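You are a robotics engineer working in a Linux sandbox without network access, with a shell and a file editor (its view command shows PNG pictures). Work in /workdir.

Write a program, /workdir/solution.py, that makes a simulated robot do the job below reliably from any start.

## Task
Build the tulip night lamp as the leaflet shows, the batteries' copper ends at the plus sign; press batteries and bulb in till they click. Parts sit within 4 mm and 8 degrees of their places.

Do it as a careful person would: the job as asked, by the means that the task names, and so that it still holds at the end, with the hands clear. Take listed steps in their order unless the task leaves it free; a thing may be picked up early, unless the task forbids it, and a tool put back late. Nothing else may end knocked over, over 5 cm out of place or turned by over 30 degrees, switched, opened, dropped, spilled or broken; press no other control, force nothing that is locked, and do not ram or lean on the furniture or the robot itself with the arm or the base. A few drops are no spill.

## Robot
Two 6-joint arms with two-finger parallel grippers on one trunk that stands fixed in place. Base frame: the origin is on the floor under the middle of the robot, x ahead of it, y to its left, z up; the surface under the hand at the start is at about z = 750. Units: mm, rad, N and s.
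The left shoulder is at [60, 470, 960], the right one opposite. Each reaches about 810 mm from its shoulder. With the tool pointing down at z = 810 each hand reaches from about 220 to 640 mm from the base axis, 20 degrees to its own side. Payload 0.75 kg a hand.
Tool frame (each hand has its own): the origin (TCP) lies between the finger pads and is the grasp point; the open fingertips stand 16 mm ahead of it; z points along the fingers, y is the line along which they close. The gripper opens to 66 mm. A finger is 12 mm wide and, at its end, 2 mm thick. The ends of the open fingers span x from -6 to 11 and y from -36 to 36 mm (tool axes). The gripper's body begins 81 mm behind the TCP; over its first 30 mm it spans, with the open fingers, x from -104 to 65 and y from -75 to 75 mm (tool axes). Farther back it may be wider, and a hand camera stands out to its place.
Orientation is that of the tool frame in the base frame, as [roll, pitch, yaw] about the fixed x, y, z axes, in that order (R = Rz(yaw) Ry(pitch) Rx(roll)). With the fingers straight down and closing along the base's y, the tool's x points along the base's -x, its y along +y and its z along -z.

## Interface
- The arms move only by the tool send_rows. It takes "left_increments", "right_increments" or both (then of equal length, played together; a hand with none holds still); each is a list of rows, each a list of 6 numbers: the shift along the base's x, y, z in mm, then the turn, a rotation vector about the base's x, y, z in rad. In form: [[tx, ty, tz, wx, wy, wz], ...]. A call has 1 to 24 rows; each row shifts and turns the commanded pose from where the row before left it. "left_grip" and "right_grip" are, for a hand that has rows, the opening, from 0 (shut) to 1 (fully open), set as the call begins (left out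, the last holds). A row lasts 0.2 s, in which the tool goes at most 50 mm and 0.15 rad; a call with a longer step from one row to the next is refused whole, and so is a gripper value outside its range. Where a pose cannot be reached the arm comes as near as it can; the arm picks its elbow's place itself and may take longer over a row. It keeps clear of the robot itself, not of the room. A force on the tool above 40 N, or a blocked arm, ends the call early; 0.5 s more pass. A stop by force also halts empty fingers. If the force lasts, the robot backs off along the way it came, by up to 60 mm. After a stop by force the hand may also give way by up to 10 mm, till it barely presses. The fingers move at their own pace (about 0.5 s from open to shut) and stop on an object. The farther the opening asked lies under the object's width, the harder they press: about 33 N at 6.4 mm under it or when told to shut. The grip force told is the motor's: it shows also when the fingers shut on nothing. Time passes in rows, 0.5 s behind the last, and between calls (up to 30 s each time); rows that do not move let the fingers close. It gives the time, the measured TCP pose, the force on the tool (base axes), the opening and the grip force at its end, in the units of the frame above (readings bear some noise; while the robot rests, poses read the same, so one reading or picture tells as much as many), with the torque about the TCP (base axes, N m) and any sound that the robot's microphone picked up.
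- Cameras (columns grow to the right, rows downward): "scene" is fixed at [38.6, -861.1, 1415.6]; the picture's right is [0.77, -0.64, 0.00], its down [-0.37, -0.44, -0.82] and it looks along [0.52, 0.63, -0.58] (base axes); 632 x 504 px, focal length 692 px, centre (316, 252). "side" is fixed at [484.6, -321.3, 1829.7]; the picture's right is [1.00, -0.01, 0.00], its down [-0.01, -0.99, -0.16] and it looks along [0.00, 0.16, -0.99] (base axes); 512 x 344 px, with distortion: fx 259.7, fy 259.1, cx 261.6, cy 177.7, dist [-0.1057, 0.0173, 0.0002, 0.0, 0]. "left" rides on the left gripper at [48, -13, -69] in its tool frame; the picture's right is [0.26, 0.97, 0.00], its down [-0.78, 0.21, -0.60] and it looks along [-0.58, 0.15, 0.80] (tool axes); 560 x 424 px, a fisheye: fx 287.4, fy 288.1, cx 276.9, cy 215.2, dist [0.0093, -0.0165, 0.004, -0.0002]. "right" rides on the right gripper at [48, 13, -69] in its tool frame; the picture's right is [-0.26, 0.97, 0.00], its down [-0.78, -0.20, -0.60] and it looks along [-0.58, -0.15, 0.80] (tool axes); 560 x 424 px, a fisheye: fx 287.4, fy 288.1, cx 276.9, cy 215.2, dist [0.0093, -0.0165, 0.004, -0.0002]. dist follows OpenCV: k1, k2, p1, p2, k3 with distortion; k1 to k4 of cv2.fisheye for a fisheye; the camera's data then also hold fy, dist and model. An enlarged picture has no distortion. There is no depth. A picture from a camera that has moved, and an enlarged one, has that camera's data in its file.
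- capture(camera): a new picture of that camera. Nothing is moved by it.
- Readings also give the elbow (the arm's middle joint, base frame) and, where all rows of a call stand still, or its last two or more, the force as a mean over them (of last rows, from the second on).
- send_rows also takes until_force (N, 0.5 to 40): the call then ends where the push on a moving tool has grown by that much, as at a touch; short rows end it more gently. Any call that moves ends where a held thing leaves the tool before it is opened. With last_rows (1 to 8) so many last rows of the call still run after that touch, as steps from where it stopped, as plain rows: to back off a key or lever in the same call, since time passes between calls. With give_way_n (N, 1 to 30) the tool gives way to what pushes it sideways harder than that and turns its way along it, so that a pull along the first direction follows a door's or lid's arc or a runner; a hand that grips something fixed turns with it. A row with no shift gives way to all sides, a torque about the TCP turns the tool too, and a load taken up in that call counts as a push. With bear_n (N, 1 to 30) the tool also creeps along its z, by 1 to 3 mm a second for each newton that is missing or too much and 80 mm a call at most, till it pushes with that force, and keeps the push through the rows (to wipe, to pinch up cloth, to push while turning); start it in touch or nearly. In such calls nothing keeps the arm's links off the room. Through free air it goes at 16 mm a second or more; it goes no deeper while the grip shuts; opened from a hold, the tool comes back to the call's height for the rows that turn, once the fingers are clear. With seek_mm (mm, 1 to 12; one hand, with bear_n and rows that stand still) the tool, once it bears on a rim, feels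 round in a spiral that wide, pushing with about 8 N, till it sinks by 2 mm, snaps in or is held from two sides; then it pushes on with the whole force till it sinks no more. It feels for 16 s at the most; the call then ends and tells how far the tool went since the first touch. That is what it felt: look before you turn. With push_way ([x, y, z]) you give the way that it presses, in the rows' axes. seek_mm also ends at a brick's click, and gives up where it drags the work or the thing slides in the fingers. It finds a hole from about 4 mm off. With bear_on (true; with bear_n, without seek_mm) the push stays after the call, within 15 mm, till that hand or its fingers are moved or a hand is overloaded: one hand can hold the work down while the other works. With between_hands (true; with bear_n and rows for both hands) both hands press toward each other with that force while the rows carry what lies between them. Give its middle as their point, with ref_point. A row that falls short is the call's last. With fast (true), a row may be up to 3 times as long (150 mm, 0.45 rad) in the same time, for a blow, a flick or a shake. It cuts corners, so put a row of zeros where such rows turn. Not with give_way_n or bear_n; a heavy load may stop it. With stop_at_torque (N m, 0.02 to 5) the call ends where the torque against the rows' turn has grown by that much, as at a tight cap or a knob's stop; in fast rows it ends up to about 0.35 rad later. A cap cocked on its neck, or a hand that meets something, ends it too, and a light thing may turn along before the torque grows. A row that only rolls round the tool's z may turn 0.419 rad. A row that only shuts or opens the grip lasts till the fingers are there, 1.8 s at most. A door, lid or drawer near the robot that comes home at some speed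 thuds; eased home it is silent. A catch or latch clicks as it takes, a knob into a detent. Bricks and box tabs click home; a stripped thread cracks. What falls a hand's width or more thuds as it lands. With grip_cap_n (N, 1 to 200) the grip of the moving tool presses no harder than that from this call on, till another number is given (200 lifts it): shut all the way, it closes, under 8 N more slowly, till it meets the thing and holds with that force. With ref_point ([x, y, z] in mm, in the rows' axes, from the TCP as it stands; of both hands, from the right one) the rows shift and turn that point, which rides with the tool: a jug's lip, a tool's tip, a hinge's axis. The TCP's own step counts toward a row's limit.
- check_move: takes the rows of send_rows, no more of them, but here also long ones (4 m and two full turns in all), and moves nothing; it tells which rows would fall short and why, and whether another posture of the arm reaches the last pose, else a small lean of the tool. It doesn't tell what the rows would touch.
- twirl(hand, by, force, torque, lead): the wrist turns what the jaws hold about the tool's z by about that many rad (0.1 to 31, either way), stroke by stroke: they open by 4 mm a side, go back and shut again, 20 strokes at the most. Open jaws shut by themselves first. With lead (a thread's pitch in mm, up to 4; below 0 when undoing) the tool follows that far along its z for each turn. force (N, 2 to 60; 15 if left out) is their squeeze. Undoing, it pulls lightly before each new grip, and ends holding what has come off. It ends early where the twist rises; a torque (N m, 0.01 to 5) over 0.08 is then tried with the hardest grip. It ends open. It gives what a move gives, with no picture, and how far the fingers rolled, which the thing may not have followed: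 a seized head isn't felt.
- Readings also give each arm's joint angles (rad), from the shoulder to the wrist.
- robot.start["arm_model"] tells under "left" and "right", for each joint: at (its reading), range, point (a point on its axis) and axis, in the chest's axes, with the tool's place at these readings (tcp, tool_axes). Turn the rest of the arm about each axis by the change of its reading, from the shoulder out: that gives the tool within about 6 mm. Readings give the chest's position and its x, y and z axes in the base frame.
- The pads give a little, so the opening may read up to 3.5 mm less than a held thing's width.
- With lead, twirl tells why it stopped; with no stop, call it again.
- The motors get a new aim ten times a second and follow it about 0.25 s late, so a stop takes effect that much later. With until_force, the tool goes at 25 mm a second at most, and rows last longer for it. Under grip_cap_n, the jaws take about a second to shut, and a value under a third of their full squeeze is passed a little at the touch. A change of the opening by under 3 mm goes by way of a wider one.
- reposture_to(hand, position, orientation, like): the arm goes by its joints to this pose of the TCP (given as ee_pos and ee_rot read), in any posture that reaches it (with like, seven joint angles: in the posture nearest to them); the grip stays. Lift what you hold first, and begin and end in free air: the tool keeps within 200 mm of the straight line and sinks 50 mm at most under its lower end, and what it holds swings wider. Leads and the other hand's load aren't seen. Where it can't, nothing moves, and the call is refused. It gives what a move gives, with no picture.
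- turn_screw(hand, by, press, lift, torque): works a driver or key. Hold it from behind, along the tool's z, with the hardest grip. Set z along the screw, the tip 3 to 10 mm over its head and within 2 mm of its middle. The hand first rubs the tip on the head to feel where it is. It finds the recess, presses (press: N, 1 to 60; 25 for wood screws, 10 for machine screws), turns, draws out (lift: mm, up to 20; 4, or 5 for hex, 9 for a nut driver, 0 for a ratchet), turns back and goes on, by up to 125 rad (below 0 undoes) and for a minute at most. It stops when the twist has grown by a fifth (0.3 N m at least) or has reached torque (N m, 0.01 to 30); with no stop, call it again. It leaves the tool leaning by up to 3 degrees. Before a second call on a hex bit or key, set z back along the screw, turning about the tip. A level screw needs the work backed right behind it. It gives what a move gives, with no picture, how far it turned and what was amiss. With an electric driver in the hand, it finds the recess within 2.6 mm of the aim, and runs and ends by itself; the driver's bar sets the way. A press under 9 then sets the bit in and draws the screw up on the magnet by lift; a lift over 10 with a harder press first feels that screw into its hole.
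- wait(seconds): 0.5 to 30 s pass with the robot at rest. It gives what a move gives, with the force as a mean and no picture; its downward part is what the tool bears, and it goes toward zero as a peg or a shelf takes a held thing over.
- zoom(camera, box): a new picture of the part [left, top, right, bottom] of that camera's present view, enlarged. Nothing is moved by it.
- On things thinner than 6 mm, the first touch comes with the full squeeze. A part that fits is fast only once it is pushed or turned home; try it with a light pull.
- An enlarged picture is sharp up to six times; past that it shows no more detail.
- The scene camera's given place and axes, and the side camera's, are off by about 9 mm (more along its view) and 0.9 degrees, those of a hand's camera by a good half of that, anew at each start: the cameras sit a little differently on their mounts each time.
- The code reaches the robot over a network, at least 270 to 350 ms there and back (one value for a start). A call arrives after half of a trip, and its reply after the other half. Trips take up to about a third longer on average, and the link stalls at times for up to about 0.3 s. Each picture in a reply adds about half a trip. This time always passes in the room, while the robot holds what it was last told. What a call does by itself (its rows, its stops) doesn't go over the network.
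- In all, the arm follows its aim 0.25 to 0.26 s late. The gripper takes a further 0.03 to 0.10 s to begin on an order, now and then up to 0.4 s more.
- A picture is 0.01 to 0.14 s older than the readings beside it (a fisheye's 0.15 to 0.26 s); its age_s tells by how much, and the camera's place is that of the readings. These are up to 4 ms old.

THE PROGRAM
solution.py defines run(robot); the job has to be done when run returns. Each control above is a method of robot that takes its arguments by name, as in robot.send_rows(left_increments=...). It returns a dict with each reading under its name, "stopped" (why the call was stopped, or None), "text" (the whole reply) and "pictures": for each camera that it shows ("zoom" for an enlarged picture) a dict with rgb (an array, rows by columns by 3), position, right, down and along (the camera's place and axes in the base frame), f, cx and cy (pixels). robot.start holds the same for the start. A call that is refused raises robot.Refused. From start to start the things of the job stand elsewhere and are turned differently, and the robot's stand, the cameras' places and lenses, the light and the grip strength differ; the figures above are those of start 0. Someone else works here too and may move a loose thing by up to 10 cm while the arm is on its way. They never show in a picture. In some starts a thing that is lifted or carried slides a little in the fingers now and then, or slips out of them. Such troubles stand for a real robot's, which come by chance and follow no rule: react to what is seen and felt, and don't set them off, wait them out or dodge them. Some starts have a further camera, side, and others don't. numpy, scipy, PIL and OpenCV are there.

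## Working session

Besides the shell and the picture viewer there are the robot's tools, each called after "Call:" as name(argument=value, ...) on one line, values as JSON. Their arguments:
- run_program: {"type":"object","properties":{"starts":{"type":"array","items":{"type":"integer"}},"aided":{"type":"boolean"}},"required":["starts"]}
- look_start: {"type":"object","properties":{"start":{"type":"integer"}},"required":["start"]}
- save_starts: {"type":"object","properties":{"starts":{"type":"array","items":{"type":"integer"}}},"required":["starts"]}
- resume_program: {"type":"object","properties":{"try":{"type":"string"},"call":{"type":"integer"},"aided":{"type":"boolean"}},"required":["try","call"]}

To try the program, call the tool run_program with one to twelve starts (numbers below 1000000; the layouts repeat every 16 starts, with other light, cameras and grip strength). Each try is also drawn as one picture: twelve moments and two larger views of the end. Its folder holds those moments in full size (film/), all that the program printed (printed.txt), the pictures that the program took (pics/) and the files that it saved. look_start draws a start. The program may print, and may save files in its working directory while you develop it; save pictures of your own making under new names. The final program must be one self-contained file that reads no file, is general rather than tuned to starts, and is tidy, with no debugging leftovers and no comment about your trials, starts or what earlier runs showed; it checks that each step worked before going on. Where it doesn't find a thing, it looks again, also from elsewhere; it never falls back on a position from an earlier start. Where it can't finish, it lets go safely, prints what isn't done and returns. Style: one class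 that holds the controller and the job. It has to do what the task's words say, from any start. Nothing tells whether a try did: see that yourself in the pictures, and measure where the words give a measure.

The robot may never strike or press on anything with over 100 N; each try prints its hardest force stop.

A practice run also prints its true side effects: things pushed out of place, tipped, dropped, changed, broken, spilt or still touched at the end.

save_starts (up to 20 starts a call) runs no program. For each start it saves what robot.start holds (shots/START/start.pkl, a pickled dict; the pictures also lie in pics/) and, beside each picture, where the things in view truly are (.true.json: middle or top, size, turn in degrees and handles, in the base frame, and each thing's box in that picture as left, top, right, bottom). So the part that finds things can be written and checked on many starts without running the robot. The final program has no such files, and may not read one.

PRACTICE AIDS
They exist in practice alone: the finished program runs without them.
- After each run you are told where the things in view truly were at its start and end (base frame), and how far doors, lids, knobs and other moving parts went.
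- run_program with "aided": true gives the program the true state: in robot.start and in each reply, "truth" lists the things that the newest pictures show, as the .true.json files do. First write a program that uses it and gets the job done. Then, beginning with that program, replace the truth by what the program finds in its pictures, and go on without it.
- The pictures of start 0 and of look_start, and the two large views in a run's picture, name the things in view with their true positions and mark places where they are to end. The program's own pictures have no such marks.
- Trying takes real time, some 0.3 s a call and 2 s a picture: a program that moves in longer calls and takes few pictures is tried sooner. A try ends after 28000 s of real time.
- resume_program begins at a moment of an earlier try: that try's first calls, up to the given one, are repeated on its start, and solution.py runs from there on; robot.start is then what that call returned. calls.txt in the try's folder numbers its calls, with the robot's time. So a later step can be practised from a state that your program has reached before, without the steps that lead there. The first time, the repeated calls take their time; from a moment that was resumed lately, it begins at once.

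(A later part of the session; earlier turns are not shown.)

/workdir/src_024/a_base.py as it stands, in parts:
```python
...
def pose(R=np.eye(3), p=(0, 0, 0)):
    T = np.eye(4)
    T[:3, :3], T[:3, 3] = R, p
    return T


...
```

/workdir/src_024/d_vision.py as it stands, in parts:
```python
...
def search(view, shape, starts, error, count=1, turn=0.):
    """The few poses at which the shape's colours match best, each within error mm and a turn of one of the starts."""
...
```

```bash
cd /workdir && cat > seg.py <<'E'
import sys,re,glob
f=glob.glob('runs/%s*%s/log.txt'%tuple(sys.argv[1].split(':')))[0]; a,b=int(sys.argv[2]),int(sys.argv[3]); skip=sys.argv[4] if len(sys.argv)>4 else 'zzz'
for l in open(f):
    m=re.match(r'\[(\d+) ',l)
    if m and a<=int(m[1])<=b and not re.search(skip,l):
        l=re.sub(r' \d+s\]',']',l); l=re.sub(r'stopped in | \((right|left) hand\): the held thing|; the commanded pose.*?(?= None| thud| snap)','',l); l=re.sub(r'\[ +','[',re.sub(r' +',' ',l)).replace(' 0. 0. 0. ]',']')
        print(l.rstrip()[:150])
E
python3 seg.py 025:64 490 545 "detect"; echo; python3 seg.py 025:77 403 466 "fit track dome"
```

```text
[490] mv r [-0.6 -0.4 -5.] -> [570.5 -199.1 968.2] F [1.4 0.3 0.8] gap 15.2 g33.1
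[491] fit track lamp 0.71 moved [0. -0.3 0.2 -0. 0. 0. ] vs [-3.2 -0.2 0.7]
[491] fit held dome 0.92 moved [-0. -0. -0. -0. 0. 0.] vs [-3.4 0.7 1. ]
[492] mv r [0.3 -0.4 -7.1] -> [571.4 -198.5 961.4] F [0.8 1.3 2.2] gap 15.2 g32.4
[493] mv r [-0.7 -1.1 -4.8] -> [570.4 -199. 956.4] F [0.7 0.9 1.3] gap 15.2 g33.6
[494] mv r [0.4 -0.6 -4.6] -> [571. -198.5 951.3] F [2.2 0.7 0.3] gap 15.2 g33.3
[495] mv r [-0.3 -1. -4.2] -> [571.3 -198. 949.4] F [2.6 3.3 9.8] gap 15.2 g33.1
[496] mv r [-0.6 -0.6 -2.2] -> [571.2 -198.1 949.4] F [3.7 2.9 10.5] gap 15.2 g32.9
[497] mv r [-0.6 -0.6 -2.2] -> [571. -198.2 949.3] F [6.6 3.4 11.2] gap 15.2 g33.2
[497] sunk 0.25
[498] mv r [1.4 4.2 5.9 0.7 -1.2 0.2] -> [571.4 -197.9 949.4] F [0.2 0.2 6.4] gap 15.2 g32.6
[499] fit track lamp 0.61 moved [0.1 0.2 -0.4 -0. -0. -0. ] vs [-3.1 -0. 0.4]
[499] fit held dome 0.90 moved [-3.7 -2.9 -0. -1.1 1.4 0. ] vs [-3.9 0.6 0.3]
[499] seated True 1.66 0.11 False
[500] mv r [0. 0. 0. 0. 0. 0.] -> [572. -197.5 949.9] F [3.1 1. 1. ] gap 36.0 g0.1
[501] mv r [0.6 1.3 69.6 1.2 -1.7 0.1] -> [571.9 -197.3 990.8] F [-1. 0.5 -3.6] gap 36.0 g0.0
[501] placed True
[502] fit track lamp 0.67 moved [-0.1 -0.3 -0.2 0. -0. -0. ] vs [-3.2 -0.4 0.2]
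[502] fit track dome 0.92 moved [1.5 0.5 0.5 -0.2 0. -0. ] vs [-3.7 0.4 0. ]
[502] checked True 1.93 0.18
[502] === install ring
[504] fit find ring 0.88 moved [1.7 -2.1 -1.9 -3.3 -2.2 1.4] vs [-4.5 1. 2.7]
[506] fit track ring 0.86 moved [-0.2 -0.8 -0.7 0.3 -0. 0.2] vs [-4.7 0.1 2. ]
[506] plan ring [366.6 -134.2 750.7] right cost 4.6 final lean 15 gap 48
[507] mv r [-15.4 -19.4 -26.1 63.4 9.9 144.2] -> [368.8 -135.2 815.4] F [4.3 5.5 -2. ] gap 48.2 g0.1
[508] mv r [-15.4 -19.4 -26.1 63.4 9.9 144.2] -> [363.6 -137.2 800.9] F [1.5 1. 2.7] gap 48.2 g0.0
[509] fit track ring 0.88 moved [0.2 0.9 0.6 -0. -0. -0.1] vs [-4.5 1. 2.6]
[510] mv r [2.1 0.1 -5.3 3.4 -2.6 -1.2] -> [367.4 -137.2 795.6] F [1.7 -0.2 2.7] gap 48.2 g0.1
[511] mv r [-3.3 0.8 -6.1] -> [363.8 -136.5 790.4] F [2.2 0.9 2.7] gap 48.2 g0.0
[512] mv r [-0.7 0.5 -6.8] -> [362.1 -135.6 782.4] F [1.6 0.3 2.4] gap 48.2 g0.0
[513] mv r [1.1 -0.4 -6.1] -> [361.5 -135.9 777.8] F [0.6 -0.3 1.5] gap 48.2 g0.2
[514] mv r [1.7 -0.1 -7.7] -> [361.1 -137.1 769.5] F [-4.2 -4.1 5.2] gap 47.5 g0.1
[515] ! right row 4 left the tool None F [0.8 0.6 0.4]
[515] mv r [0. 0. 0. 0. 0. 0.] -> [362.8 -136.7 769.1] F [0.8 0.6 0.4] gap 33.2 g3.4
[516] mv r [0. 0. 0. 0. 0. 0.] -> [363. -136.6 769. ] F [2.9 1.6 1.8] gap 32.7 g0.6
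[517] mv r [2.9 2. 52.9 0.5 -0.8 0. ] -> [362.6 -138.4 809.2] F [-1.2 -1.2 -3.9] gap 32.7 g1.7
[518] fit held ring 0.81 moved [0.2 -0.4 -0. -0.6 -0.9 0.4] vs [-5.2 0.5 1.8]
[518] picked True
[519] mv r [207.6 -59.1 174.5 -3.5 -10. -116.7] -> [506.2 -158.3 1014. ] F [-8.5 -5.6 -4.2] gap 32.7 g0.8
[520] mv r [207.6 -59.1 174.5 -3.5 -10. -116.7] -> [578.5 -190.1 978.4] F [9.4 6. 1.3] gap 32.7 g1.2
[521] fit track dome 0.89 moved [-0.4 0.2 0.5 0.1 -0. -0. ] vs [-4.1 0.5 0.5]
[521] fit held ring 0.79 moved [0.1 -0.2 -3.6 -0.2 0.3 -0.1] vs [-3.9 0.7 2.3]
[522] mv r [-6.4 -5.3 13.1 4.6 -0.6 1.1] -> [572.3 -197. 991.8] F [11.6 6.7 2. ] gap 32.7 g0.7
[523] mv r [-1.5 3.6 -6.9] -> [570.1 -192. 985.3] F [9.1 4.7 1.3] gap 32.7 g1.1
[524] fit track dome 0.92 moved [0.2 -0. -0.2 -0. 0. -0. ] vs [-3.8 0.5 0.3]
[524] fit held ring 0.83 moved [0.2 -0. 0. 0.1 -0.8 -0.1] vs [-4.1 0.8 2.3]
[525] mv r [2.6 -3.1 -1.1 -0.1 0.8 0.2] -> [571.9 -195.7 988.4] F [9.4 4.2 1.6] gap 32.7 g0.9
[526] mv r [-0.8 2.1 -9.9] -> [570.7 -193.7 976.6] F [9.4 5. 0.8] gap 32.7 g0.9
[527] mv r [0.3 0.3 -5.] -> [571.1 -192.8 974.7] F [7.5 5.1 1.9] gap 32.7 g1.2
[528] mv r [-0.2 -0.6 -5.8] -> [570.5 -193.2 967.3] F [4.9 3.5 0.7] gap 32.7 g1.1
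[529] mv r [0.5 -0.2 -5.3] -> [571.6 -192.5 965.4] F [7.2 3.8 2.1] gap 32.7 g0.3
[529] lost ring [572.3 -197.6 928. ]
[530] mv r [-0.7 -0.9 -4.6] -> [570.6 -193. 957.4] F [7.8 5.4 2.1] gap 32.7 g1.2
[531] mv r [0.4 -0.3 -5.8] -> [570.3 -193. 951.9] F [7.6 5.4 1.3] gap 32.7 g1.1
[531] sunk 2.3
[532] mv r [-0.6 2.4 1.8 0. -0.2 0.4] -> [570.6 -192.7 950.4] F [9.6 4.7 2.2] gap 32.7 g1.2
[532] seated None 1.1 0.56 False
[533] mv r [0.5 1.6 35.6 -0.6 1.6 0.2] -> [569.7 -191.8 1002. ] F [-9.9 -5.7 -3.2] gap 32.7 g1.4
[533] placed False
[535] fit find ring 0.73 moved [0.1 1.1 15.6 -16.2 -2.4 0.5] vs [-3.4 1.7 0.1]
[537] fit track ring 0.90 moved [-0.6 -1. 1.9 -5.7 -2.4 -1.4] vs [-4.1 1.3 1.3]
[537] plan ring [571.8 -197.5 945.5] right cost 4.7 final lean 30 gap 48
[538] mv r [31.1 -19. -33.3 -46.3 22. 91.4] -> [567.6 -190.8 979.7] F [5.7 4.2 1.7] gap 47.9 g0.0
[539] fit track ring 0.86 moved [0. 0.1 0.3 0.1 0.1 -0.1] vs [-4.1 1.4 1.6]
[539] fit track dome 0.79 moved [-0.8 0.5 0. -0. 0.1 0. ] vs [-3.5 0. 0.3]
[540] mv r [0. 3. 7. 1.3 -3.5 1.1] -> [569.6 -188.2 992.1] F [3.3 2.8 2.8] gap 47.9 g0.0
[541] mv r [-3.6 2. -13.3] -> [565.9 -185.9 979.2] F [3. 2.6 1.6] gap 47.9 g0.0
[542] mv r [0.1 -0.1 -8.3] -> [566.2 -185.4 974.3] F [2.2 1.5 1.9] gap 47.9 g0.0
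[543] mv r [-0.3 -0.7 -5.9] -> [566.5 -184.9 971.2] F [1. 2.2 2.8] gap 47.9 g0.1
[544] mv r [-0.6 -1.3 -8.6] -> [565.5 -186.1 961.1] F [1.5 2.3 0.7] gap 47.9 g0.0
[545] mv r [0. 0. 0. 0. 0. 0.] -> [565.7 -186.8 961.1] F [-7. -5.3 0. ] gap 33.7 g4.2

[403] fit track lamp 0.80 moved [-0.1 0.1 0.2 0. 0. -0. ] vs [1.5 -4. 1.1]
[403] checked True 0.52 0.44
[403] === install ring
[405] fit find ring 0.90 moved [0.6 2.2 5.9 -0.5 -0.1 0.2] vs [2.6 -2.3 3.8]
[407] fit track ring 0.96 moved [-0.7 -0.6 -0.3 0.2 0.2 0.2] vs [2. -2.9 3.5]
[407] plan ring [254.8 -19.9 752.2] right cost 0.4 final lean 15 gap 39
[408] mv r [-5.2 -15.1 -39.7 32.4 10. 141.6] -> [259.8 -18.1 814.7] F [0.7 1.1 1.7] gap 39.0 g0.0
[409] mv r [-5.2 -15.1 -39.7 32.4 10. 141.6] -> [256. -18.6 801.3] F [0.3 0.3 1.8] gap 39.0 g0.0
[410] fit track ring 0.91 moved [0.4 0.6 0.3 -0.3 -0.1 -0. ] vs [2.3 -2.3 3.8]
[411] mv r [1.5 1.2 -4.5 4.4 -2.4 -0.9] -> [257.2 -17.1 797.2] F [1. 0.2 2.6] gap 39.0 g0.1
[412] mv r [-1.6 -0.1 -7.] -> [255.4 -16.8 790. ] F [1.4 1.3 2.5] gap 39.0 g0.1
[413] mv r [-0.6 -0.4 -9.3] -> [254. -17.2 780.5] F [-0.4 0.5 2.6] gap 39.0 g0.0
[414] mv r [0.8 -0.1 -9.1] -> [253.7 -17.5 771.1] F [0. -0.1 1.3] gap 39.0 g0.0
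[415] mv r [0. 0. 0. 0. 0. 0.] -> [253.6 -17.8 770.7] F [-0.1 -1.1 3.5] gap 24.5 g1.3
[416] mv r [4.2 6.9 62.6 1.6 -1.1 0.1] -> [254.4 -17.4 810.4] F [0.3 0. -3.8] gap 24.5 g1.8
[417] fit held ring 0.79 moved [0.1 0.8 -0.8 1.1 0.5 0.6] vs [2.1 -0.7 1.7]
[417] picked True
[418] mv r [188.8 -112.8 160.5 -7. -4.6 -109.4] -> [388. -78.1 1017.7] F [-5.2 -5.6 -4.1] gap 24.5 g1.6
[419] mv r [188.8 -112.8 160.5 -7. -4.6 -109.4] -> [447.1 -124.1 994.1] F [2.2 2.4 2.2] gap 24.5 g1.9
[420] fit held ring 0.80 moved [-0.1 0.1 -0.1 0.5 0.3 0.4] vs [2.7 -4.4 2.3]
[421] mv r [-3.9 -2.2 -2.1 4.3 1.3 1.3] -> [444. -125.8 985.5] F [3.9 3.4 2.1] gap 24.5 g1.6
[422] fit held ring 0.80 moved [0.1 -0. 0. -0. -0.2 -0. ] vs [2.4 -4.5 1.9]
[423] mv r [-1.4 1. -7.6] -> [442. -124.3 978.9] F [1.6 2.3 2.7] gap 24.5 g2.4
[424] mv r [0.1 -0.1 -5.8] -> [441.3 -125. 972.8] F [3.7 3.5 2.3] gap 24.5 g2.1
[425] mv r [0.9 0.7 -5.8] -> [442.3 -123.7 971.2] F [1.5 1.4 1.8] gap 24.5 g1.7
[426] mv r [-0.2 -0.8 -5.4] -> [442.1 -124.4 965.9] F [1. 0.3 2.5] gap 24.4 g1.9
[427] mv r [-0.1 0. -5.4] -> [442.3 -124.3 962.2] F [-1. -0.9 2.9] gap 24.7 g1.8
[428] mv r [-0.3 -0.1 -4.2] -> [442.2 -124.5 959.4] F [2.5 1.8 5.6] gap 24.6 g2.6
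[428] sunk 11.69
[429] mv r [-0.3 0.1 7. 0.3 -0.5 0.2] -> [442.1 -124.7 959.1] F [0.3 1.2 1.7] gap 25.3 g4.1
[430] fit held ring 0.82 moved [0.7 0.4 3.4 1.5 -10. -3.2] vs [2. -3.8 1.8]
[430] seated True 14.95 10.42 False
[431] mv r [-0.6 1.4 56.1 1.7 -1.1 0.2] -> [442.9 -122.9 996.5] F [0.9 0.9 -3.4] gap 24.5 g1.4
[432] mv r [2.8 -4.8 -28.8 -2.7 11.6 2.7] -> [444.7 -129.7 988.8] F [2.4 2. 2.7] gap 24.5 g1.9
[433] fit held ring 0.92 moved [0. -0.4 -0.4 -1. -0.4 -2.3] vs [2.2 -4.3 2.6]
[434] mv r [1.4 2.7 17.9 1.7 -1.3 2.6] -> [446.9 -125. 993.1] F [8. 5.9 3.1] gap 24.5 g1.6
[435] mv r [-2. -0.6 -7.3] -> [444.7 -125.4 982. ] F [7.9 7.8 2.5] gap 24.5 g1.6
[436] fit held ring 0.92 moved [0. -0.1 -0.1 -0.8 0.1 -0.4] vs [2.1 -4.4 1.7]
[437] mv r [-0.3 0.2 -5.1] -> [444.4 -125.5 976.9] F [8.3 7.5 1.5] gap 24.5 g1.9
[438] mv r [-0.1 0.3 -5.1] -> [443.7 -125.7 974.3] F [7.9 6.7 2. ] gap 24.5 g2.2
[439] mv r [0.6 0.5 -5.7] -> [444.4 -124.3 974.3] F [5.2 6.5 5.4] gap 24.5 g0.8
[439] sunk 24.86
[440] mv r [-0.4 0.1 8.2 0.7 -0.7 0.2] -> [444.1 -124.6 974.1] F [7.4 7.5 2.3] gap 24.5 g1.6
[441] fit held ring 0.90 moved [0.1 -0. -0. -0.2 -0. -0.1] vs [2.7 -4.5 1.6]
[441] seated True 24.65 0.58 False
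[442] mv r [0.3 0.2 31.5 0.2 -0.2 0.3] -> [444.3 -124.7 1006. ] F [-1.5 -2.4 -4.1] gap 24.5 g1.8
[443] mv r [-155.3 -309.7 59.6 -0. 5.1 -0.1] -> [288.6 -430.9 1084.7] F [4.5 0.4 2.2] gap 24.5 g1.8
[444] mv l [91.8 -492.3 -147.6 -21.8 -8.1 -4.4] -> [378.6 -56.9 935.6] F [-5.9 8. -1.3] gap 66.0 g0.0
[445] fit find lamp 0.93 moved [-1.3 0.9 -5.7 0. 0.4 0. ] vs [1.1 -3.6 0.4]
[446] mv l [-3.2 -2.7 64.8 2.3 -23.1 -14.1] -> [375.9 -64.4 978.7] F [5.2 -10.8 0.5] gap 66.0 g0.1
[447] fit find dome 0.95 moved [5.8 -7.5 5.5 -4.8 -4.4 0. ] vs [0.4 -3.2 0.1]
[448] mv l [-87.4 497.1 88.5 18.3 27.2 24.7] -> [299.5 436.5 1091.8] F [5. -1.8 2.6] gap 66.0 g0.1
[449] mv r [155.5 310.1 -103. -7.9 -7.6 0.6] -> [445.3 -125. 984.7] F [0.6 0.2 2.9] gap 24.5 g1.3
[450] fit held ring 0.91 moved [-0.1 0. 0.1 0.2 -0.1 0.1] vs [2.5 -3.8 1.8]
[451] mv r [-6.1 4.5 9.8 1.9 1.4 -0.4] -> [439.6 -121.2 989.6] F [1.7 1.4 1.5] gap 24.5 g1.5
[452] mv r [-0.2 1.5 -3.2] -> [438.8 -119.8 989.1] F [0.8 0.5 2. ] gap 24.5 g2.0
[453] fit held ring 0.91 moved [0. -0.1 -0. -0.4 0.1 -0.2] vs [2.7 -4.3 2.3]
[454] mv r [0.7 0.5 -11.6] -> [439.3 -118.7 978.6] F [0.1 0.8 2.3] gap 24.5 g1.1
[455] mv r [0.1 -0.6 -5.4] -> [439.6 -118.5 973.8] F [1.8 0.9 2.4] gap 24.5 g2.0
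[456] mv r [-0.2 -0.9 -5.6] -> [439.1 -118.6 966.8] F [3. 2.7 4.5] gap 24.5 g2.6
[457] mv r [0.3 -0.7 -5.1] -> [438.5 -119. 960. ] F [2. 2.7 3.3] gap 24.6 g1.7
[458] mv r [0.9 -0.3 -4.3] -> [438.7 -118.8 956.6] F [1.8 3.8 3.9] gap 24.4 g1.3
[459] mv r [0.7 -0.5 -5.1] -> [438.8 -119.3 952.7] F [1.9 2.6 3.5] gap 24.6 g2.1
[460] mv r [0.3 -0. -1.2] -> [438.8 -119.3 952.3] F [-0.3 0.7 2.9] gap 24.4 g1.5
[461] mv r [0.2 -0. -0.9] -> [439.1 -119.3 951.9] F [1.7 0.9 2.7] gap 24.4 g2.0
[461] sunk 2.39
[462] fit held ring 0.87 moved [0.1 0.2 1.1 0.2 -0.9 -0.2] vs [2.1 -3.7 2.2]
[462] seated True 3.53 0.64 False
[463] mv r [0. 0. 0. 0. 0. 0.] -> [439.6 -119.8 951. ] F [-1.6 -0.6 1.4] gap 39.3 g0.1
[464] mv r [0.6 0.3 61.3 1.4 -1.5 0.3] -> [441.3 -119.5 991.1] F [-1.5 -1.9 -3.4] gap 39.3 g0.1
[464] placed True
[465] fit track ring 0.88 moved [0.8 -0.1 0.6 -0.2 0.6 -1.5] vs [0.7 -3.8 2.4]
[465] checked True 1.03 1.42
[466] #### done [('wooden la', [438.0, -121.0, 771.0], -96.0, 0), ('clear dom', [439.0, -122.0, 874.0], -150.0, 6), ('pink bow ', [431.0, -116.0, 940.
[466] #### variant turn
[466] === install ring
```

```bash
cd /workdir && python3 seg.py 025:74 508 560 "fit track dome|detect" | tail -42; echo; python3 seg.py 025:65 570 603 "fit track dome|detect"; echo; python3 seg.py 025:70 600 625 "fit track dome|detect"
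```

```text
[519] mv r [32.5 19.9 -2.6] -> [556.1 -244.7 978.9] F [-0.4 -1.3 1.3] gap 24.1 g0.9
[520] mv r [32.3 19.9 -0.9] -> [556.1 -244.6 978.6] F [-0.4 -1.2 1.1] gap 24.1 g1.6
[521] mv r [32.3 19.8 -0.6] -> [556.1 -244.5 977.5] F [-1.7 -0.2 1.4] gap 24.1 g1.3
[522] mv r [32.3 19.7 0.5] -> [556.4 -244. 976.3] F [-2.2 -1.3 1.9] gap 24.1 g1.6
[523] mv r [32. 19.2 1.7] -> [556.8 -243.5 976.1] F [-1.6 -0.1 0.6] gap 24.1 g1.8
[524] mv r [31.5 18.7 1.9] -> [557.2 -243.1 975.6] F [-1.7 -1.6 1.6] gap 24.1 g0.8
[525] mv r [31.2 18.3 2.4] -> [557.1 -242.9 975.5] F [-2.2 -1. 1.7] gap 24.1 g1.5
[526] mv r [31.3 18.1 2.5] -> [557.1 -242.8 975.4] F [-1.6 -0.8 1.3] gap 24.1 g1.1
[527] mv r [31.3 17.9 2.6] -> [557.3 -242.4 974.9] F [-1. -0.7 1.7] gap 24.1 g1.2
[528] mv r [31. 17.6 3.1] -> [557.4 -242.3 974.8] F [-0.5 -0.7 1.3] gap 24.1 g1.2
[529] mv r [31. 17.5 3.2] -> [557.4 -242.2 974.8] F [-0.8 -1. 1.8] gap 24.1 g1.5
[530] mv r [-9.3 -4.3 32.3 0.2 -0.7 0. ] -> [550.5 -244.7 982.1] F [1.9 0.5 -2.2] gap 24.1 g1.8
[531] mv r [-259.8 -190.2 86. -0.3 -8.8 -2.5] -> [291.7 -426.2 1095.2] F [4. 2.4 3.2] gap 24.1 g1.1
[532] mv l [145.7 -525.3 -139.2 -18.1 -33.3 -39.3] -> [436.3 -90.1 937.8] F [-5. 9.1 -1. ] gap 65.4 g0.1
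[533] fit find lamp 0.91 moved [-0.4 -0.4 -0.1 0.4 0.4 -3.3] vs [-0.7 4.6 0.3]
[534] mv l [23.1 54.6 119.2 -0.4 -12. -18.9] -> [463.3 -41.2 1034.6] F [5.5 -6.5 0.9] gap 65.4 g0.0
[535] fit find dome 0.93 moved [0.9 0.7 0.3 -0.8 -0.6 2.7] vs [-0. 5.1 0.4]
[536] mv l [-176.3 474.1 32.1 22.2 39.5 57.9] -> [291.6 438.9 1095.9] F [5.3 -1.2 1.8] gap 65.4 g0.0
[537] mv r [267.2 188.9 -132.1 -0.7 11.5 3.4] -> [555.9 -247.3 959.7] F [-9.1 -5.1 -1.7] gap 24.1 g1.5
[538] fit held ring 0.75 moved [-1.4 0.2 2.2 0.4 2.1 -3.4] vs [-0.7 4.1 1.8]
[539] mv r [5. 5.5 11.6 -0.2 -3.2 1.9] -> [561.2 -241.4 962.6] F [5.1 2.8 1.9] gap 24.1 g0.7
[540] mv r [28.5 16.6 13.2] -> [561.1 -241.1 962.6] F [-2.7 -1.1 -1.8] gap 24.1 g1.5
[541] mv r [28.7 16.3 13.2] -> [561.2 -240.8 971.1] F [-6.2 -2.2 -0.8] gap 24.1 g1.5
[542] mv r [28.4 15.9 4.7] -> [561.3 -240.7 971.1] F [-6.7 -3. -0.5] gap 24.1 g1.4
[543] mv r [28.2 15.8 4.7] -> [561.3 -240.3 971.2] F [-6. -2.3 -1.1] gap 24.1 g1.1
[544] mv r [28.3 15.4 4.7] -> [561.6 -240.1 970.9] F [-5. -2.4 -1.6] gap 24.1 g1.3
[545] mv r [27.9 15.2 5.] -> [561.8 -240. 970.4] F [-5.4 -3.1 -0.4] gap 24.1 g1.2
[546] mv r [27.8 15.1 5.4] -> [562.3 -239.7 969.9] F [-3.3 -1.6 0. ] gap 24.1 g1.4
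[547] mv r [27.2 14.8 6.] -> [562.4 -239.6 970. ] F [-2.7 -1.1 -0.4] gap 24.1 g1.3
[548] mv r [27.2 14.7 5.8] -> [562.4 -239.5 970.1] F [-2.9 -1.3 -0.6] gap 24.1 g1.2
[549] mv r [27.2 14.6 5.8] -> [562.8 -239.3 969.4] F [-0.7 -0.7 0.6] gap 24.1 g1.6
[550] mv r [26.8 14.4 6.5] -> [562.8 -239.2 969.6] F [-1.7 -1.7 -0.1] gap 24.1 g1.6
[551] mv r [-9.1 -4.3 38.6 0.6 -1.4 -0. ] -> [556.6 -241.6 985.9] F [2.9 1.3 -2.2] gap 24.1 g1.7
[552] mv r [6.3 2.1 -34.4 -0.1 2.2 0.1] -> [560.3 -242.6 974. ] F [-4.2 -2.6 0.4] gap 24.1 g1.6
[553] fit held ring 0.89 moved [-0.5 0.1 0.9 -0. 1.6 -2.3] vs [-0.2 4.8 2.5]
[554] mv r [4.4 2.4 -1.9 -0.8 -1.8 2.1] -> [564.3 -239.4 968.9] F [-2.1 -1. 0.3] gap 24.1 g1.4
[555] mv r [25.8 14.8 6.3] -> [564.9 -238.7 971.1] F [-4.9 -2.9 -0.3] gap 24.1 g1.1
[556] mv r [25.1 14.1 4.1] -> [565. -238.5 971.2] F [-4.6 -3. -1.1] gap 24.1 g1.1
[557] mv r [25.1 13.9 4.] -> [565. -238.4 971.3] F [-4.7 -2.6 -0.8] gap 24.1 g1.0
[558] mv r [25. 13.8 3.9] -> [565.6 -238. 970.4] F [-4.2 -2.3 1. ] gap 24.1 g1.4
[559] mv r [24.4 13.4 4.9] -> [565.6 -238. 970.5] F [-3.6 -2.2 -0.7] gap 24.1 g1.0
[560] mv r [24.4 13.3 4.7] -> [565.6 -237.9 970.6] F [-3.4 -1.4 0.3] gap 24.1 g1.3

[570] ! right row 4 left the tool None F [0.1 2.6 -0.4]
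[570] mv r [0. 0. 0. 0. 0. 0.] -> [294.3 -83.2 769.1] F [0.1 2.6 -0.4] gap 25.4 g1.3
[571] mv r [0. 0. 0. 0. 0. 0.] -> [294.3 -83.3 769. ] F [-0.5 0.2 0.4] gap 25.2 g0.9
[572] mv r [0.7 3.3 52.8 0.9 -0.2 -0.1] -> [293.7 -85. 810.3] F [-0.3 -0.5 -4.3] gap 25.2 g1.2
[573] fit held ring 0.85 moved [0.4 -0.2 -0.3 1.2 0.9 -0.2] vs [-0.1 -4.5 1.8]
[573] picked True
[574] mv r [198.5 4.4 160.3 29.5 16.5 114.7] -> [386.2 -69.7 986.2] F [-6.8 -6.9 -2.2] gap 25.2 g0.9
[575] mv r [198.5 4.4 160.3 29.5 16.5 114.7] -> [492.1 -77.9 971. ] F [5.1 2.9 3. ] gap 25.3 g1.9
[576] fit slid ring 0.73 moved [0. 1.4 1. 15.1 -0. -2.2] vs [0.6 -7. 2.5]
[577] mv r [2.5 3. 38.7 -6.7 -4.1 3.6] -> [497.7 -73.9 994.6] F [10.5 8.1 2.6] gap 25.3 g1.2
[578] mv r [-4.5 1.2 -8.1] -> [492.9 -73.3 986.9] F [11.3 8.7 2.8] gap 25.3 g0.7
[579] fit held ring 0.83 moved [0.2 0. 0.2 2.2 -0.4 -0.8] vs [0.5 -7. 3.5]
[580] mv r [1.2 0.6 -3.2 -2.2 0.7 1.1] -> [493.8 -73.5 981.7] F [12.7 9.2 4.1] gap 25.3 g1.7
[581] mv r [-1. 2.2 -4.4] -> [492.7 -71.2 977.4] F [12.8 9.7 2.6] gap 25.3 g1.4
[582] mv r [-0.2 0.2 -5.6] -> [491.7 -70.7 972. ] F [11.6 8.9 2.4] gap 25.3 g1.2
[583] mv r [0.8 -0.3 -5.6] -> [491.7 -71. 967.4] F [11.9 9. 3.4] gap 25.2 g1.1
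[584] mv r [0.7 0. -5.9] -> [492. -70.7 962.7] F [11.3 8.7 2.8] gap 25.2 g1.6
[585] mv r [0.5 -0.2 -4.4] -> [492.3 -70.5 956.8] F [12.1 8.2 2.7] gap 25.2 g1.5
[586] mv r [0.2 -0.4 -3.6] -> [491.6 -71.2 954.2] F [10.7 8.1 2.1] gap 25.2 g1.3
[587] mv r [0.9 0.2 -4.7] -> [491.9 -71. 950.3] F [10.9 8.4 2.5] gap 25.2 g1.0
[588] mv r [0.2 0. -0.7] -> [492. -70.9 950.5] F [9.2 7.8 1.6] gap 25.2 g1.3
[589] mv r [0.2 -0.1 -0.9] -> [492.4 -70.7 950.5] F [8.6 8.4 2.5] gap 25.2 g1.5
[590] mv r [0.1 -0.2 -1.] -> [492.3 -70.8 950.6] F [7.8 6.8 2. ] gap 25.2 g1.3
[590] sunk 2.99
[591] mv r [-3.8 1.1 5.4 0.1 -0.4 0.6] -> [490.9 -71.8 950.9] F [12.4 8.9 2.4] gap 25.2 g0.4
[591] lost ring [492.9 -67.5 928.2]
[591] seated None 3.76 0.59 False
[592] mv r [0.6 0.4 32.6 -1.1 1.3 -0.3] -> [492.3 -69.9 1004.1] F [-7.7 -6. -3.1] gap 25.3 g1.3
[592] placed False
[594] fit find ring 0.63 moved [-1.3 3.4 11. -9.3 6.3 -1. ] vs [1.5 -2.8 -2.6]
[600] fit find ring 0.81 moved [-2.1 0.3 15.8 -16.7 5.7 -2.1] vs [0.8 -5. 1.4]
[602] fit track ring 0.83 moved [-0.3 0.2 0.8 -2.2 0.6 0.2] vs [0.5 -4.6 1.9]
[602] plan ring [490.5 -67.1 944.8] right cost inf final lean -0 gap 39
[603] end cpu 228.871932651

[600] fit held ring 0.80 moved [-0. 0.1 0.1 0.6 -0.4 0.2] vs [-4.9 -5.3 -0.4]
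[601] mv r [-8.8 -2.4 10.3 4.9 2.4 2.7] -> [563.1 -195. 989.1] F [12.2 5.9 3.7] gap 25.3 g1.4
[602] mv r [-1.7 1. -3.6] -> [561.5 -194.2 986. ] F [11.6 6.7 2.6] gap 25.3 g1.7
[603] fit held ring 0.79 moved [-0. -0. 0. -0.1 -0.2 -0. ] vs [-4.5 -5.2 0.4]
[604] mv r [-0.5 0.7 -9.] -> [559.9 -194.1 977.4] F [11.8 7.6 3. ] gap 25.3 g0.8
[605] mv r [2.3 -0.5 5. -0.3 0.1 0.2] -> [562.2 -193.5 985.7] F [11.1 6.4 3.6] gap 25.3 g1.5
[606] mv r [-1.3 0.2 -8.8] -> [561.2 -193.5 974.8] F [11.8 7.1 2.9] gap 25.3 g1.2
[607] mv r [-0.6 0.6 -5.] -> [559.5 -192.5 970. ] F [11.7 6.3 2.1] gap 25.3 g0.6
[608] mv r [1.1 -0.4 -5.1] -> [559.3 -193. 965.5] F [10.9 6.5 2.5] gap 24.8 g0.0
[608] lost ring [557.6 -194.2 927.3]
[609] mv r [1.3 0.1 -5.3] -> [560.6 -192. 964.7] F [9.7 4.5 2.7] gap 25.3 g0.6
[610] mv r [-0.2 -1. -5.] -> [560.5 -193.1 959.3] F [11. 6.2 5.1] gap 25.5 g2.9
[610] sunk 11.61
[611] mv r [-2.3 1.1 4.9 0.1 -0.6 0.3] -> [559.6 -193.6 959.8] F [11.8 6.7 2.5] gap 25.6 g2.6
[611] seated None 12.16 0.85 False
[612] mv r [0.5 1.7 24.6 -0.6 1.6 0.2] -> [558.6 -193. 1001.5] F [-10.3 -6.4 -4.1] gap 25.5 g1.0
[612] placed False
[613] ! right None thud F [11.7 6.7 2. ]
[614] fit find ring 0.17 moved [-15.8 13. 0.9 -1. 1.4 2. ] vs [106.9 -33.4 179.6]
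[617] fit find ring 0.25 moved [-15.2 2.7 -6.7 -1.8 -0.5 -1.1] vs [107.2 -43.2 171.9]
[623] fit find ring 0.73 moved [1.8 -0.2 -2.4 -0.1 -0.9 2.1] vs [-5.5 -3.8 0. ]
[625] fit track ring 0.58 moved [-1.7 -0.4 -0.5 6. 6.9 4.5] vs [-5.9 -4.7 -1.4]
[625] plan ring [419.6 -148.2 748.3] right cost 6.4 via [332.1 -144.9 750. ] lean -15 gap 39
```

```bash
cd /workdir && wc -l src/*.py && cat src/a_base.py
```

```text
  162 src/a_base.py
  134 src/b_solid.py
  137 src/c_parts.py
  299 src/d_vision.py
  161 src/e_reach.py
  868 src/f_job.py
    8 src/g_run.py
 1769 total
"""Builds the tulip night lamp: batteries, deck, bulb, tulips, dome and bow ring go onto the foot.

Each hand first calibrates its joints and camera on things of known shape. Every part is then found by
its colour, posed by fitting its outline, gripped, measured again in the hand and steered to its place.
Lengths are in mm, angles in rad, and poses are 4 x 4 matrices in the base frame.
"""
from functools import lru_cache
from itertools import product
from types import SimpleNamespace as Record

import cv2
import numpy as np
from numpy.linalg import inv, norm
from scipy.linalg import block_diag
from scipy.optimize import least_squares
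from scipy.spatial import ConvexHull
from scipy.spatial.transform import Rotation

# ---------------------------------------------------------------- poses

X, Y, Z = np.eye(3)
DOWN = np.diag([-1., 1., -1.])
TABLE = 750.


def unit(v):
    return v / (norm(v, axis=-1, keepdims=True) + 1e-12)


def rot(vector):
    return cv2.Rodrigues(np.asarray(vector, float))[0]


def rotvec(R):
    return Rotation.from_matrix(R).as_rotvec()


def pose(R=np.eye(3), p=(0, 0, 0)):
    T = np.eye(4)
    T[:3, :3], T[:3, 3] = R, p
    return T


def apply(T, points):
    return np.asarray(points, float) @ T[:3, :3].T + T[:3, 3]


def shifted(T, by):
    return T + pose(np.eye(3), by) - np.eye(4)


def swung(T, point, by):
    """The pose turned about a point by a rotation vector."""
    return pose(rot(by), point) @ shifted(T, -point)


def twist(x):
    """The pose of six numbers: a shift and a rotation vector."""
    return pose(rot(x[3:]), x[:3])


def untwist(T):
    return np.r_[T[:3, 3], rotvec(T[:3, :3])]


def step_between(A, B):
    """The shift and the turn, in the base's axes, that take one pose to the other."""
    return np.r_[B[:3, 3] - A[:3, 3], rotvec(B[:3, :3] @ A[:3, :3].T)]


def between(A, B, share):
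    step = step_between(A, B) * share
    return pose(rot(step[3:]) @ A[:3, :3], A[:3, 3] + step[:3])


def spin(by):
    return pose(rot(Z * by))


def spins(count, period=2 * np.pi):
    return [spin(period * k / count) for k in range(count)]


def frame(z, x=X):
    """The rotation with that z axis whose x axis is nearest to x."""
    z = unit(np.asarray(z, float))
    y = np.cross(z, x)
    y = unit(y if norm(y) > 1e-6 else np.cross(z, Y + Z / 2))
    return np.stack([np.cross(y, z), y, z], 1)


def angle(a, b):
    return np.arccos(np.clip(unit(a) @ unit(b), -1, 1))


def yaw_of(T):
    return np.arctan2(T[1, 0], T[0, 0])


def wrap(a, period=2 * np.pi):
    return (a + period / 2) % period - period / 2


# ---------------------------------------------------------------- the arms

SHOULDERS = {'right': np.array([60., -470., 960.]), 'left': np.array([60., 470., 960.])}
JOINT_SIGNS = {'right': np.ones(6), 'left': np.array([-1, 1, 1, -1, 1, -1])}
UPPER_ARM, FOREARM, HAND = np.array([59.55, 0., 300.]), 300., 199.7
FLANGE = np.array([[0., 0., 1.], [0., 1., 0.], [-1., 0., 0.]])
LOWEST = np.array([-1.9, -1.2, .3, -2.7, .2, -2.95])
HIGHEST = np.array([1.9, 1.15, 2.85, 2.7, 2.1, 2.95])
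STIFFNESS = np.array([150, 270, 220, 45, 135, 45]) * 1000.


def chain(shoulder, q):
    """The tool's pose at the joint angles q, with each joint's axis and a point on it."""
    waist = rot(Z * q[0])
    elbow = shoulder + waist @ rot(Y * q[1]) @ UPPER_ARM
    forearm = waist @ rot(Y * (q[1] + q[2] - np.pi / 2))
    wrist = elbow + forearm[:, 0] * FOREARM
    rolled = forearm @ rot(X * q[3])
    flange = rolled @ rot(Y * q[4]) @ rot(X * q[5])
    axes = np.array([Z, waist[:, 1], waist[:, 1], forearm[:, 0], rolled[:, 1], flange[:, 0]])
    points = np.array([shoulder, shoulder, elbow, wrist, wrist, wrist])
    return pose(flange @ FLANGE, wrist + flange[:, 0] * HAND), axes, points


def forward(shoulder, q):
    return chain(shoulder, q)[0]


def jacobian(shoulder, q, point=None):
    """How a point that rides with the tool, and the tool's axes, move with each joint."""
    T, axes, points = chain(shoulder, q)
    return np.vstack([np.cross(axes, (T[:3, 3] if point is None else point) - points).T, axes.T])


def inverse(shoulder, T):
    """The joint angles for a tool pose, or for many, elbow up; a pose out of reach gives a stretched arm."""
    x, y, z = np.moveaxis(T[..., :3, 3] - HAND * T[..., :3, 2] - shoulder, -1, 0)
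    upper = norm(UPPER_ARM)
    d = np.clip(np.sqrt(x * x + y * y + z * z), 30, upper + FOREARM - .01)
    rise = np.arctan2(z, np.hypot(x, y))
    at_shoulder = np.arccos((upper ** 2 + d * d - FOREARM ** 2) / (2 * upper * d))
    at_wrist = np.arccos((FOREARM ** 2 + d * d - upper ** 2) / (2 * FOREARM * d))
    q0 = np.arctan2(y, x)
    q1 = np.pi / 2 - rise - at_shoulder - np.arctan2(UPPER_ARM[0], UPPER_ARM[2])
    q2 = np.pi / 2 - q1 - rise + at_wrist
    forearm = Rotation.from_euler('ZY', np.stack([q0, at_wrist - rise], -1)).as_matrix()
    M = np.swapaxes(forearm, -1, -2) @ T[..., :3, :3] @ FLANGE.T
    return np.stack([q0, q1, q2, np.arctan2(M[..., 1, 0], -M[..., 2, 0]), np.arccos(np.clip(M[..., 0, 0], -1, 1)),
                     np.arctan2(M[..., 0, 1], M[..., 0, 2])], -1)


def joints_read(hand, reply):
    """The joint angles that best agree with both the coarse joint readings and the finer pose reading."""
    q = np.delete(reply[hand + '_joint angles'], 2) * JOINT_SIGNS[hand]
    told = pose(Rotation.from_euler('xyz', reply[hand + '_ee_rot']).as_matrix(), reply[hand + '_ee_pos'])
    weights = 1 / np.array([.12, .12, .12, .002, .002, .002])
    system = np.vstack([jacobian(SHOULDERS[hand], q) * weights[:, None], np.eye(6) / .00053])
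    miss = step_between(forward(SHOULDERS[hand], q), told)
    return q + np.linalg.lstsq(system, np.r_[miss * weights, np.zeros(6)], rcond=None)[0]
```

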